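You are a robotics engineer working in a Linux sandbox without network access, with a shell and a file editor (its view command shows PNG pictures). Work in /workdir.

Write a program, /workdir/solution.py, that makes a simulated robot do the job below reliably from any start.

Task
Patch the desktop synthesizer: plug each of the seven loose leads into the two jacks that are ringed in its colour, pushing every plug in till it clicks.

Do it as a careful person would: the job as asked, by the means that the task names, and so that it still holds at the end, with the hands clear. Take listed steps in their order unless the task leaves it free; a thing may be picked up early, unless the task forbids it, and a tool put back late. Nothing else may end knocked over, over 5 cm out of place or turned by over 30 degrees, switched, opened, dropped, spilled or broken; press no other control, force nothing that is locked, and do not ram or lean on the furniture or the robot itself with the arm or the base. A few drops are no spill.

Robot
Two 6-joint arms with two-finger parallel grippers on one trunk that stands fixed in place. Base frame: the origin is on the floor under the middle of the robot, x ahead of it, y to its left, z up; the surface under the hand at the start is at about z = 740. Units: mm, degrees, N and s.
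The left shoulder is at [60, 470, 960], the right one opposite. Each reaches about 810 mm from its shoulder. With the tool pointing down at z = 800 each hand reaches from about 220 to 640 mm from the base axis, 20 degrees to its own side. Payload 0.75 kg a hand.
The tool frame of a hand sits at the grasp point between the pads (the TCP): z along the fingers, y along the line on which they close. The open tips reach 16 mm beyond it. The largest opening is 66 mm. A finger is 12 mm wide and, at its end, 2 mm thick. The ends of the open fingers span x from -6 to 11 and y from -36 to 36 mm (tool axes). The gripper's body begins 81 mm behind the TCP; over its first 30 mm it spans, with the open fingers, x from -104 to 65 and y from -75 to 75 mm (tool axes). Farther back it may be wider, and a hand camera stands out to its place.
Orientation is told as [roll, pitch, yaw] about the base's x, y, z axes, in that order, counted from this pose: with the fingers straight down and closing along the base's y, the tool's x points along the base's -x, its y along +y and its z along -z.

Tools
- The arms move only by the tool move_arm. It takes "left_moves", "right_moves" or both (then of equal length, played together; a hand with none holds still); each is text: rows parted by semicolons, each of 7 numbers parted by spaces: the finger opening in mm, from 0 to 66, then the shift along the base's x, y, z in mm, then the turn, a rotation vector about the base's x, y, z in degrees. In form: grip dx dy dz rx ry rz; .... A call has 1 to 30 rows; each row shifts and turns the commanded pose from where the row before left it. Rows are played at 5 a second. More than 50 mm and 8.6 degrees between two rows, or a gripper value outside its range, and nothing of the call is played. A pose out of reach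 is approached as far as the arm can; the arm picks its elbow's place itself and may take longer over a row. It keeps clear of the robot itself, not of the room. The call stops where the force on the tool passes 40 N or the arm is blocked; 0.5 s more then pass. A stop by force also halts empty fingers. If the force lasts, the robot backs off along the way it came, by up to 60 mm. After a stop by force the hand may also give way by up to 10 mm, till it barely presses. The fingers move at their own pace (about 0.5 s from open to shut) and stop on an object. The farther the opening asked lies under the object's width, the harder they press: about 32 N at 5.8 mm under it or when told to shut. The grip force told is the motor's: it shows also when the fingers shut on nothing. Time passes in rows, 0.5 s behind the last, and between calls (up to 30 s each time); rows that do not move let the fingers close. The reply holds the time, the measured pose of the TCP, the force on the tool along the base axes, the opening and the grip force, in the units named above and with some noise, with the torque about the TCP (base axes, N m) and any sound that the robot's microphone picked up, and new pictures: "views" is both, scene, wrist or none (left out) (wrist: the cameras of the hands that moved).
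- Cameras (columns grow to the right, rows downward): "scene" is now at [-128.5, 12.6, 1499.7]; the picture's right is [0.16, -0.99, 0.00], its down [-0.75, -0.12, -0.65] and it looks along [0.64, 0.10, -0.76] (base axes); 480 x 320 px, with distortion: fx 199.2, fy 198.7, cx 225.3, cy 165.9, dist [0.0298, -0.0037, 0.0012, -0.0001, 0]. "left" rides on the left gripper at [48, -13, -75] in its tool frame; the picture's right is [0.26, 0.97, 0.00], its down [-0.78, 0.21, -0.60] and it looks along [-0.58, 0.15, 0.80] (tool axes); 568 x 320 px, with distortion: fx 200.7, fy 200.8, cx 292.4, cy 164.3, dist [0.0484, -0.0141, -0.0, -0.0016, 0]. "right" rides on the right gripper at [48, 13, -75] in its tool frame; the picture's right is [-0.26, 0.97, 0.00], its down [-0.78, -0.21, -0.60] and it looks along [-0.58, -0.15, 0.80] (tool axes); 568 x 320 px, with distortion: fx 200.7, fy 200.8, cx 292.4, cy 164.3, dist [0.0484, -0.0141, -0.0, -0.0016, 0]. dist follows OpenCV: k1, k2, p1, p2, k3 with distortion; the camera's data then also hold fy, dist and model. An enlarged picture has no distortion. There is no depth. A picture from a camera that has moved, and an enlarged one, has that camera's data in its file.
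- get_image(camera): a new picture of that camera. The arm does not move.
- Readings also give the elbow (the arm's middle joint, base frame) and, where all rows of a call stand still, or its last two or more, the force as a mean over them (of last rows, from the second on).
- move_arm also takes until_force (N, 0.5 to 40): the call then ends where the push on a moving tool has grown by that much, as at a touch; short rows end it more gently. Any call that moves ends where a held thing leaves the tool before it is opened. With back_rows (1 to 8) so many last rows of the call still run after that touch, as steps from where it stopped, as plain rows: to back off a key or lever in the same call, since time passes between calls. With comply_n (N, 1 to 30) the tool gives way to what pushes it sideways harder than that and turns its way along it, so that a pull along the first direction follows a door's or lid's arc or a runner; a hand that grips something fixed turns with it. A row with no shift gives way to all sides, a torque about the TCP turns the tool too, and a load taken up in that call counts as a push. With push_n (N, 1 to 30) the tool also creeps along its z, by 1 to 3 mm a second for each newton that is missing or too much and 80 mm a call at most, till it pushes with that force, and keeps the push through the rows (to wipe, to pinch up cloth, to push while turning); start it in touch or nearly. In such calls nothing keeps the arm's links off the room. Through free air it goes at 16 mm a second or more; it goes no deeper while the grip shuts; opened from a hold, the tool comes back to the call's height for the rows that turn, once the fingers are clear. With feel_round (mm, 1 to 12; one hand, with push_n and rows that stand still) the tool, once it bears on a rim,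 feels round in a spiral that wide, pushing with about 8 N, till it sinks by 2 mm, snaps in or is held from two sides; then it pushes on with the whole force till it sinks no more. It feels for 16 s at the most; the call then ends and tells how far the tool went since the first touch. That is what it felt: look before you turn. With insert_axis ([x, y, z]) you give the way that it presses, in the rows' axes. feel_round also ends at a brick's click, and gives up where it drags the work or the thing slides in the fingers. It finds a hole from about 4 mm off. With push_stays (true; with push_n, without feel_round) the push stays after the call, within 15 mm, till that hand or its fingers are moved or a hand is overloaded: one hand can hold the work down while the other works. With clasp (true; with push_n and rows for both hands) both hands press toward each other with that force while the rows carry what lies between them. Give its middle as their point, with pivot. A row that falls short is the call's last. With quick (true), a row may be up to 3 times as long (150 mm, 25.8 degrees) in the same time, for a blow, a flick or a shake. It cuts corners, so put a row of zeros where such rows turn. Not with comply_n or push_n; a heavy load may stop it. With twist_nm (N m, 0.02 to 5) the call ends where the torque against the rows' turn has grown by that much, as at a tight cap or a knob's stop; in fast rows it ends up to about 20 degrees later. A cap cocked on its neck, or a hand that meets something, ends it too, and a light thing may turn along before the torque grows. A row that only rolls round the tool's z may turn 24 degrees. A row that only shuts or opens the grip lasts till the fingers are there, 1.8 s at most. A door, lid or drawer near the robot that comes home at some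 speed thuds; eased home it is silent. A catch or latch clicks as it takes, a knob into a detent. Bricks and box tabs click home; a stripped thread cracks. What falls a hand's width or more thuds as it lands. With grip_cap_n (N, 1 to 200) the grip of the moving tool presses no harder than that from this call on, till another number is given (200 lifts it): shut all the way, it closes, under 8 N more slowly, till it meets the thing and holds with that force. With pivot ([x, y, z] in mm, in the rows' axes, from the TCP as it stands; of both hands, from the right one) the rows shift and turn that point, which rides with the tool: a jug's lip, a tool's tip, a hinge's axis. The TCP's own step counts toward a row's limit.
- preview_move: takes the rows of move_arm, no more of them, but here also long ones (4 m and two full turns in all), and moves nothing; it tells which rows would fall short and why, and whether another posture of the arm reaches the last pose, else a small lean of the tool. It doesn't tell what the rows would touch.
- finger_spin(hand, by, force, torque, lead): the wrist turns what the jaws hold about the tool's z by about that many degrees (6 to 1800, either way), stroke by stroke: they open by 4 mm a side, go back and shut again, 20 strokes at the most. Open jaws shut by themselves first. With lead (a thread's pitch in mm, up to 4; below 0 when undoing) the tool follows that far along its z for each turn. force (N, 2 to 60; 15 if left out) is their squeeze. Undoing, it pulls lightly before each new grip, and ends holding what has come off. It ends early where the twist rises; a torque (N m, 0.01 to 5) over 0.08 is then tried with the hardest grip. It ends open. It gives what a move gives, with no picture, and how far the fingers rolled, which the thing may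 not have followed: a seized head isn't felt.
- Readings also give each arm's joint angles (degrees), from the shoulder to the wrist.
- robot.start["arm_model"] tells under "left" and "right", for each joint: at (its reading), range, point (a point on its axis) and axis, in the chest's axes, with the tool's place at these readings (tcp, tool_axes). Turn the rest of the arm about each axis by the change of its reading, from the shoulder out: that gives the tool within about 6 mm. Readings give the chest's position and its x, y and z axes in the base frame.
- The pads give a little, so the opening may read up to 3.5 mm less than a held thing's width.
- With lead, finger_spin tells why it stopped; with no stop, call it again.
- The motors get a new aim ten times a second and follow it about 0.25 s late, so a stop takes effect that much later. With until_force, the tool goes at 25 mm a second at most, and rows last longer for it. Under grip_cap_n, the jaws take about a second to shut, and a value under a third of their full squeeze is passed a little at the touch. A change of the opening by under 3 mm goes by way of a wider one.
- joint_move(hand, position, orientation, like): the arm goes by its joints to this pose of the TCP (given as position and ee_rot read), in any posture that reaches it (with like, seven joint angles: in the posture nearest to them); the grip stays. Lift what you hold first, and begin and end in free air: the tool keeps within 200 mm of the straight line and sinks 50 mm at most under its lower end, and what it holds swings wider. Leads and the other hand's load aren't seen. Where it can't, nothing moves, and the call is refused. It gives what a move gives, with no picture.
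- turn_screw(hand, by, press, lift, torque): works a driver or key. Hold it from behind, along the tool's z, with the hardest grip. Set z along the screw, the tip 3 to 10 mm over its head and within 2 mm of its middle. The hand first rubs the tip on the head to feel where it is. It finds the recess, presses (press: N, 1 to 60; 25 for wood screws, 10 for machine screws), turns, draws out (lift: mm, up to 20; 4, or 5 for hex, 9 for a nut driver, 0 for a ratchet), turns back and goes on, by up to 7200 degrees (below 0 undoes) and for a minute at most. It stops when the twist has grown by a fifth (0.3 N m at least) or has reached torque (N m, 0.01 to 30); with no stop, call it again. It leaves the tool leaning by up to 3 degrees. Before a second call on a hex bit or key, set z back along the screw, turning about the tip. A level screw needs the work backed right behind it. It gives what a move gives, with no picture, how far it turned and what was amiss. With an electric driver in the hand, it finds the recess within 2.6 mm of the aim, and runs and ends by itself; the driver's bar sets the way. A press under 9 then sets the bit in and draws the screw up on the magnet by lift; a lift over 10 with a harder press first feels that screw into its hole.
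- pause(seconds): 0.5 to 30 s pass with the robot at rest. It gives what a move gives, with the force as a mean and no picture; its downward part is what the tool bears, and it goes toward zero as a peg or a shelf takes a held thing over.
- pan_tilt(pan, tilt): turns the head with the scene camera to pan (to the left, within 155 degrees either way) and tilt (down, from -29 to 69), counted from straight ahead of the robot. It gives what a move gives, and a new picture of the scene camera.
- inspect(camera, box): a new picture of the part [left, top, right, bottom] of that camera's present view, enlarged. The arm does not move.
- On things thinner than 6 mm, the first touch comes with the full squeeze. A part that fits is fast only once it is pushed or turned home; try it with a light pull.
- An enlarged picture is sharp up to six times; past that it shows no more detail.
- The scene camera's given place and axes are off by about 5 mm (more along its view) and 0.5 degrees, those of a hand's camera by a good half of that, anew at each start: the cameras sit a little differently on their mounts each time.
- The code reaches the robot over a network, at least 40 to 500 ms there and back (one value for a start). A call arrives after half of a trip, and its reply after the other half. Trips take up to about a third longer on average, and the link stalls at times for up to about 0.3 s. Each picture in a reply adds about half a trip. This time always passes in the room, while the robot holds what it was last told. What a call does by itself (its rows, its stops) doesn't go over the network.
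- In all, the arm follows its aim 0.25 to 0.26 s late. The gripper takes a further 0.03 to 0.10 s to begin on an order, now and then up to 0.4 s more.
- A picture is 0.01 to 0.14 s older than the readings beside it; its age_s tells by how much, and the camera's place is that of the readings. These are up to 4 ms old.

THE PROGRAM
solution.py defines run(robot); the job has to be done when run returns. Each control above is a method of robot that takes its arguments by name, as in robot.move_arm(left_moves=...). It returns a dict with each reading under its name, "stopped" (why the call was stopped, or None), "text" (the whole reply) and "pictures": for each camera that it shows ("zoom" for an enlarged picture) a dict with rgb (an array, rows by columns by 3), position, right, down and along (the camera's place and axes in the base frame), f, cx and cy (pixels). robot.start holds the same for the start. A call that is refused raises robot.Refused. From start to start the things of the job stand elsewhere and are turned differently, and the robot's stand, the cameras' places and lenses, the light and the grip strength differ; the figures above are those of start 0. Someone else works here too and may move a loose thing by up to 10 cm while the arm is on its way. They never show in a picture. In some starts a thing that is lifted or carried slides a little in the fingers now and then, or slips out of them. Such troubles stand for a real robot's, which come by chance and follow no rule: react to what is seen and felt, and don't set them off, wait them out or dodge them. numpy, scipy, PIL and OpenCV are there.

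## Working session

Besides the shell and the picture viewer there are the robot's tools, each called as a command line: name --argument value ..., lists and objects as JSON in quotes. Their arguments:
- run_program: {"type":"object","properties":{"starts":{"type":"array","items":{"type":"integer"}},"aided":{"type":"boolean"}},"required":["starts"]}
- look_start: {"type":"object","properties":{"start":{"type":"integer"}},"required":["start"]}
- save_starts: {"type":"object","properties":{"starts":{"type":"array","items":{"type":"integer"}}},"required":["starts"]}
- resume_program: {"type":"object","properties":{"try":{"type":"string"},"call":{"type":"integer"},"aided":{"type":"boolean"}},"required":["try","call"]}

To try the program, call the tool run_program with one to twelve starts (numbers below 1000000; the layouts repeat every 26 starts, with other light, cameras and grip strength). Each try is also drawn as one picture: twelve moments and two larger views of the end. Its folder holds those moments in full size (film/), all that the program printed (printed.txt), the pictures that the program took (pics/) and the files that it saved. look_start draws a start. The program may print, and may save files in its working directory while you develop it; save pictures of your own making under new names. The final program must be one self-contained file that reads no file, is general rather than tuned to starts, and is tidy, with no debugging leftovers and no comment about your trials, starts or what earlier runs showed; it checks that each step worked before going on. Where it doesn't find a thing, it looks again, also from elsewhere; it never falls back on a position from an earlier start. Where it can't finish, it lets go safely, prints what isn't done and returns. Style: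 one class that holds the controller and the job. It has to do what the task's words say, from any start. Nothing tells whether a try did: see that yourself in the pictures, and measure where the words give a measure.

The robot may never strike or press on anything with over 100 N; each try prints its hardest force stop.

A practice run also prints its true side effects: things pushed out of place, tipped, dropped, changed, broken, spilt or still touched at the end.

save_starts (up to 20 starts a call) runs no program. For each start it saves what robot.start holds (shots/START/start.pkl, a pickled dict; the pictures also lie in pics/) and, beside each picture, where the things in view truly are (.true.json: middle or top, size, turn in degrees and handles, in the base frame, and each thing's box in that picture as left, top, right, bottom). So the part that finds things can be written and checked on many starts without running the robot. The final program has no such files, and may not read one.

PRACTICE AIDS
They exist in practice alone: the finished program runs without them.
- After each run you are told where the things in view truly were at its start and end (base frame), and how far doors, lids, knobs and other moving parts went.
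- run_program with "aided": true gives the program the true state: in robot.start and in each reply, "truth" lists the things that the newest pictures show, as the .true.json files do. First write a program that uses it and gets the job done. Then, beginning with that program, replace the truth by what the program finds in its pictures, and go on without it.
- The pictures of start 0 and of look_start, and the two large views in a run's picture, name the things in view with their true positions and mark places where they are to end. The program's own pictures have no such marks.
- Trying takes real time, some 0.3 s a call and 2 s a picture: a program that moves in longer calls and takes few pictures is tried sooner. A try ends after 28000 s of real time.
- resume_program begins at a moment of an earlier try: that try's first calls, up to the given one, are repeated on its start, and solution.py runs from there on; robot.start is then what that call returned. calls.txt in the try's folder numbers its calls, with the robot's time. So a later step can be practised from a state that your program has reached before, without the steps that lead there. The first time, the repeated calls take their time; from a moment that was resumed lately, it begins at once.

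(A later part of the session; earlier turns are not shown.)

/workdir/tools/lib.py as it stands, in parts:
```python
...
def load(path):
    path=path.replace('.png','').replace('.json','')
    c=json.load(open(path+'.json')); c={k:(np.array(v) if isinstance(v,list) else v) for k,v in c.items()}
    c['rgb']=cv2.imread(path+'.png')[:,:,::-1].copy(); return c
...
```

```bash
cd /workdir; cut -c1-420 runs/014_start0/out.txt; python3 - <<'E'
import pickle
L=pickle.load(open('runs/014_start0/log.pkl','rb'))
print(L[1][2]['text']); print({k:v for k,v in L[1][2].items() if k in('heard','stopped')})
import json; print(json.load(open('runs/012_start0/pics/058_zoom.json')))
import cv2; print(cv2.imread('runs/012_start0/pics/058_zoom.png').shape)
E
```

```text
  track 63 [254.     0.1   -0.09] panel [445.57   3.15 777.68] [0.6  1.42 8.09]
  TIP [ 0.35 -1.95  0.04] [ 0.61 -0.25]
 62.8 [473.8, -81.8, 814.1] [0.1, -47.1, -24.9] F [0.6, -1.7, 5.3] g 9.2 31.9 [-60.2  58.9  53.4  46.4  35.9 -66.1] []
STOP stopped in row 2 (left hand): it sank and bears again, or is held from two sides; the commanded pose is now the measured one
  track 74 [291.     0.13  -0.12] panel [446.62   3.53 778.01] [0.66 1.25 8.38]
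  TIP [ -0.34   0.31 -14.05] [ 2.21 -1.51]
 69.1 [472.6, -78.5, 800.0] [0.0, -49.3, -24.3] F [-0.7, -0.2, 1.3] g 9.2 31.8 [-60.5  59.4  56.5  54.4  33.4 -75. ] ['the left tool went since the first touch: [-2.3, 2.9, -14.3]', 'heard: snap', 'stopped in row 2 (left hand): it sank and bears again, or is held from two sides; the commanded pose is now the measured one']
dict_keys(['stopped', 'text', 'time', 'left_position', 'left_ee_rot', 'left_ft_force', 'left_mean force', 'left_wrist_torque', 'left_finger_gap', 'left_grip_force', 'left_joint angles', 'left_elbow', 'right_position', 'right_ee_rot', 'right_ft_force', 'right_mean force', 'right_wrist_torque', 'right_finger_gap', 'right_grip_force', 'right_joint angles', 'right_elbow', "left joints allow a turn about the tool's z of",
  track 73 [280.     0.15  -0.12] panel [447.22   3.32 777.6 ] [0.69 1.21 8.44]
  TIP [  1.16  -1.04 -14.14] [ 3.17 -2.07]
 71.5 [474.0, -79.4, 799.5] [0.1, -50.4, -24.1] F [-16.1, 22.7, 18.4] g 9.2 32.5 [-60.7  59.8  56.2  56.8  33.4 -77.2] []
  track 73 [288.     0.15  -0.12] panel [447.14   3.06 777.64] [0.7  1.25 8.48]
  TIP [  1.95  -1.69 -14.24] [ 3.55 -2.28]
 73.7 [475.0, -80.0, 799.2] [0.2, -50.8, -24.0] F [-16.7, 23.4, 22.5] g 9.3 31.9 [-60.7  60.1  56.   57.6  33.4 -78. ] []
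time: 69.1
left_position: [472.6, -78.5, 800.0]
left_ee_rot: [0.0, -49.3, -24.3]
left_ft_force: [-0.7, -0.2, 1.3]
left_mean force: [-0.97, 0.9, 9.09]
left_wrist_torque: [-0.02, 0.05, -0.1]
left_finger_gap: 9.2
left_grip_force: 31.8
left_joint angles: [60.5, 59.4, 0.0, 56.5, -54.4, 33.4, 74.9]
left_elbow: [202.3, 219.0, 1060.9]
right_position: [392.1, -250.1, 928.6]
right_ee_rot: [2.7, -52.9, 63.3]
right_ft_force: [-0.6, 0.0, -1.3]
right_mean force: [-0.5, 0.02, 1.6]
right_wrist_torque: [0.07, 0.0, 0.04]
right_finger_gap: 66.0
right_grip_force: 0.0
right_joint angles: [15.3, 1.0, 0.0, 133.4, 82.4, 38.9, -115.3]
right_elbow: [122.0, -453.0, 1259.2]
left joints allow a turn about the tool's z of: [250.0, -100.0]
the left tool went since the first touch: [-2.3, 2.9, -14.3]
chest position: [-0.1, 0.2, 959.9]
chest axes: [[1.0, 0.0, 0.0001], [0.0, 1.0, -0.0001], [-0.0001, 0.0001, 1.0]]
head pan, tilt: [-0.1, 52.1]
heard: snap
stopped in row 2 (left hand): it sank and bears again, or is held from two sides; the commanded pose is now the measured one
{'stopped': 'stopped in row 2 (left hand): it sank and bears again, or is held from two sides; the commanded pose is now the measured one', 'heard': 'snap'}
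{'position': [394.2, -49.5, 831.0], 'right': [0.2414, 0.9537, -0.1795], 'down': [0.1775, 0.1385, 0.9743], 'along': [0.9541, -0.2671, -0.1359], 'f': 883.4, 'cx': 228.9, 'cy': 540.5, 'age_s': 0.033}
(319, 568, 3)
```

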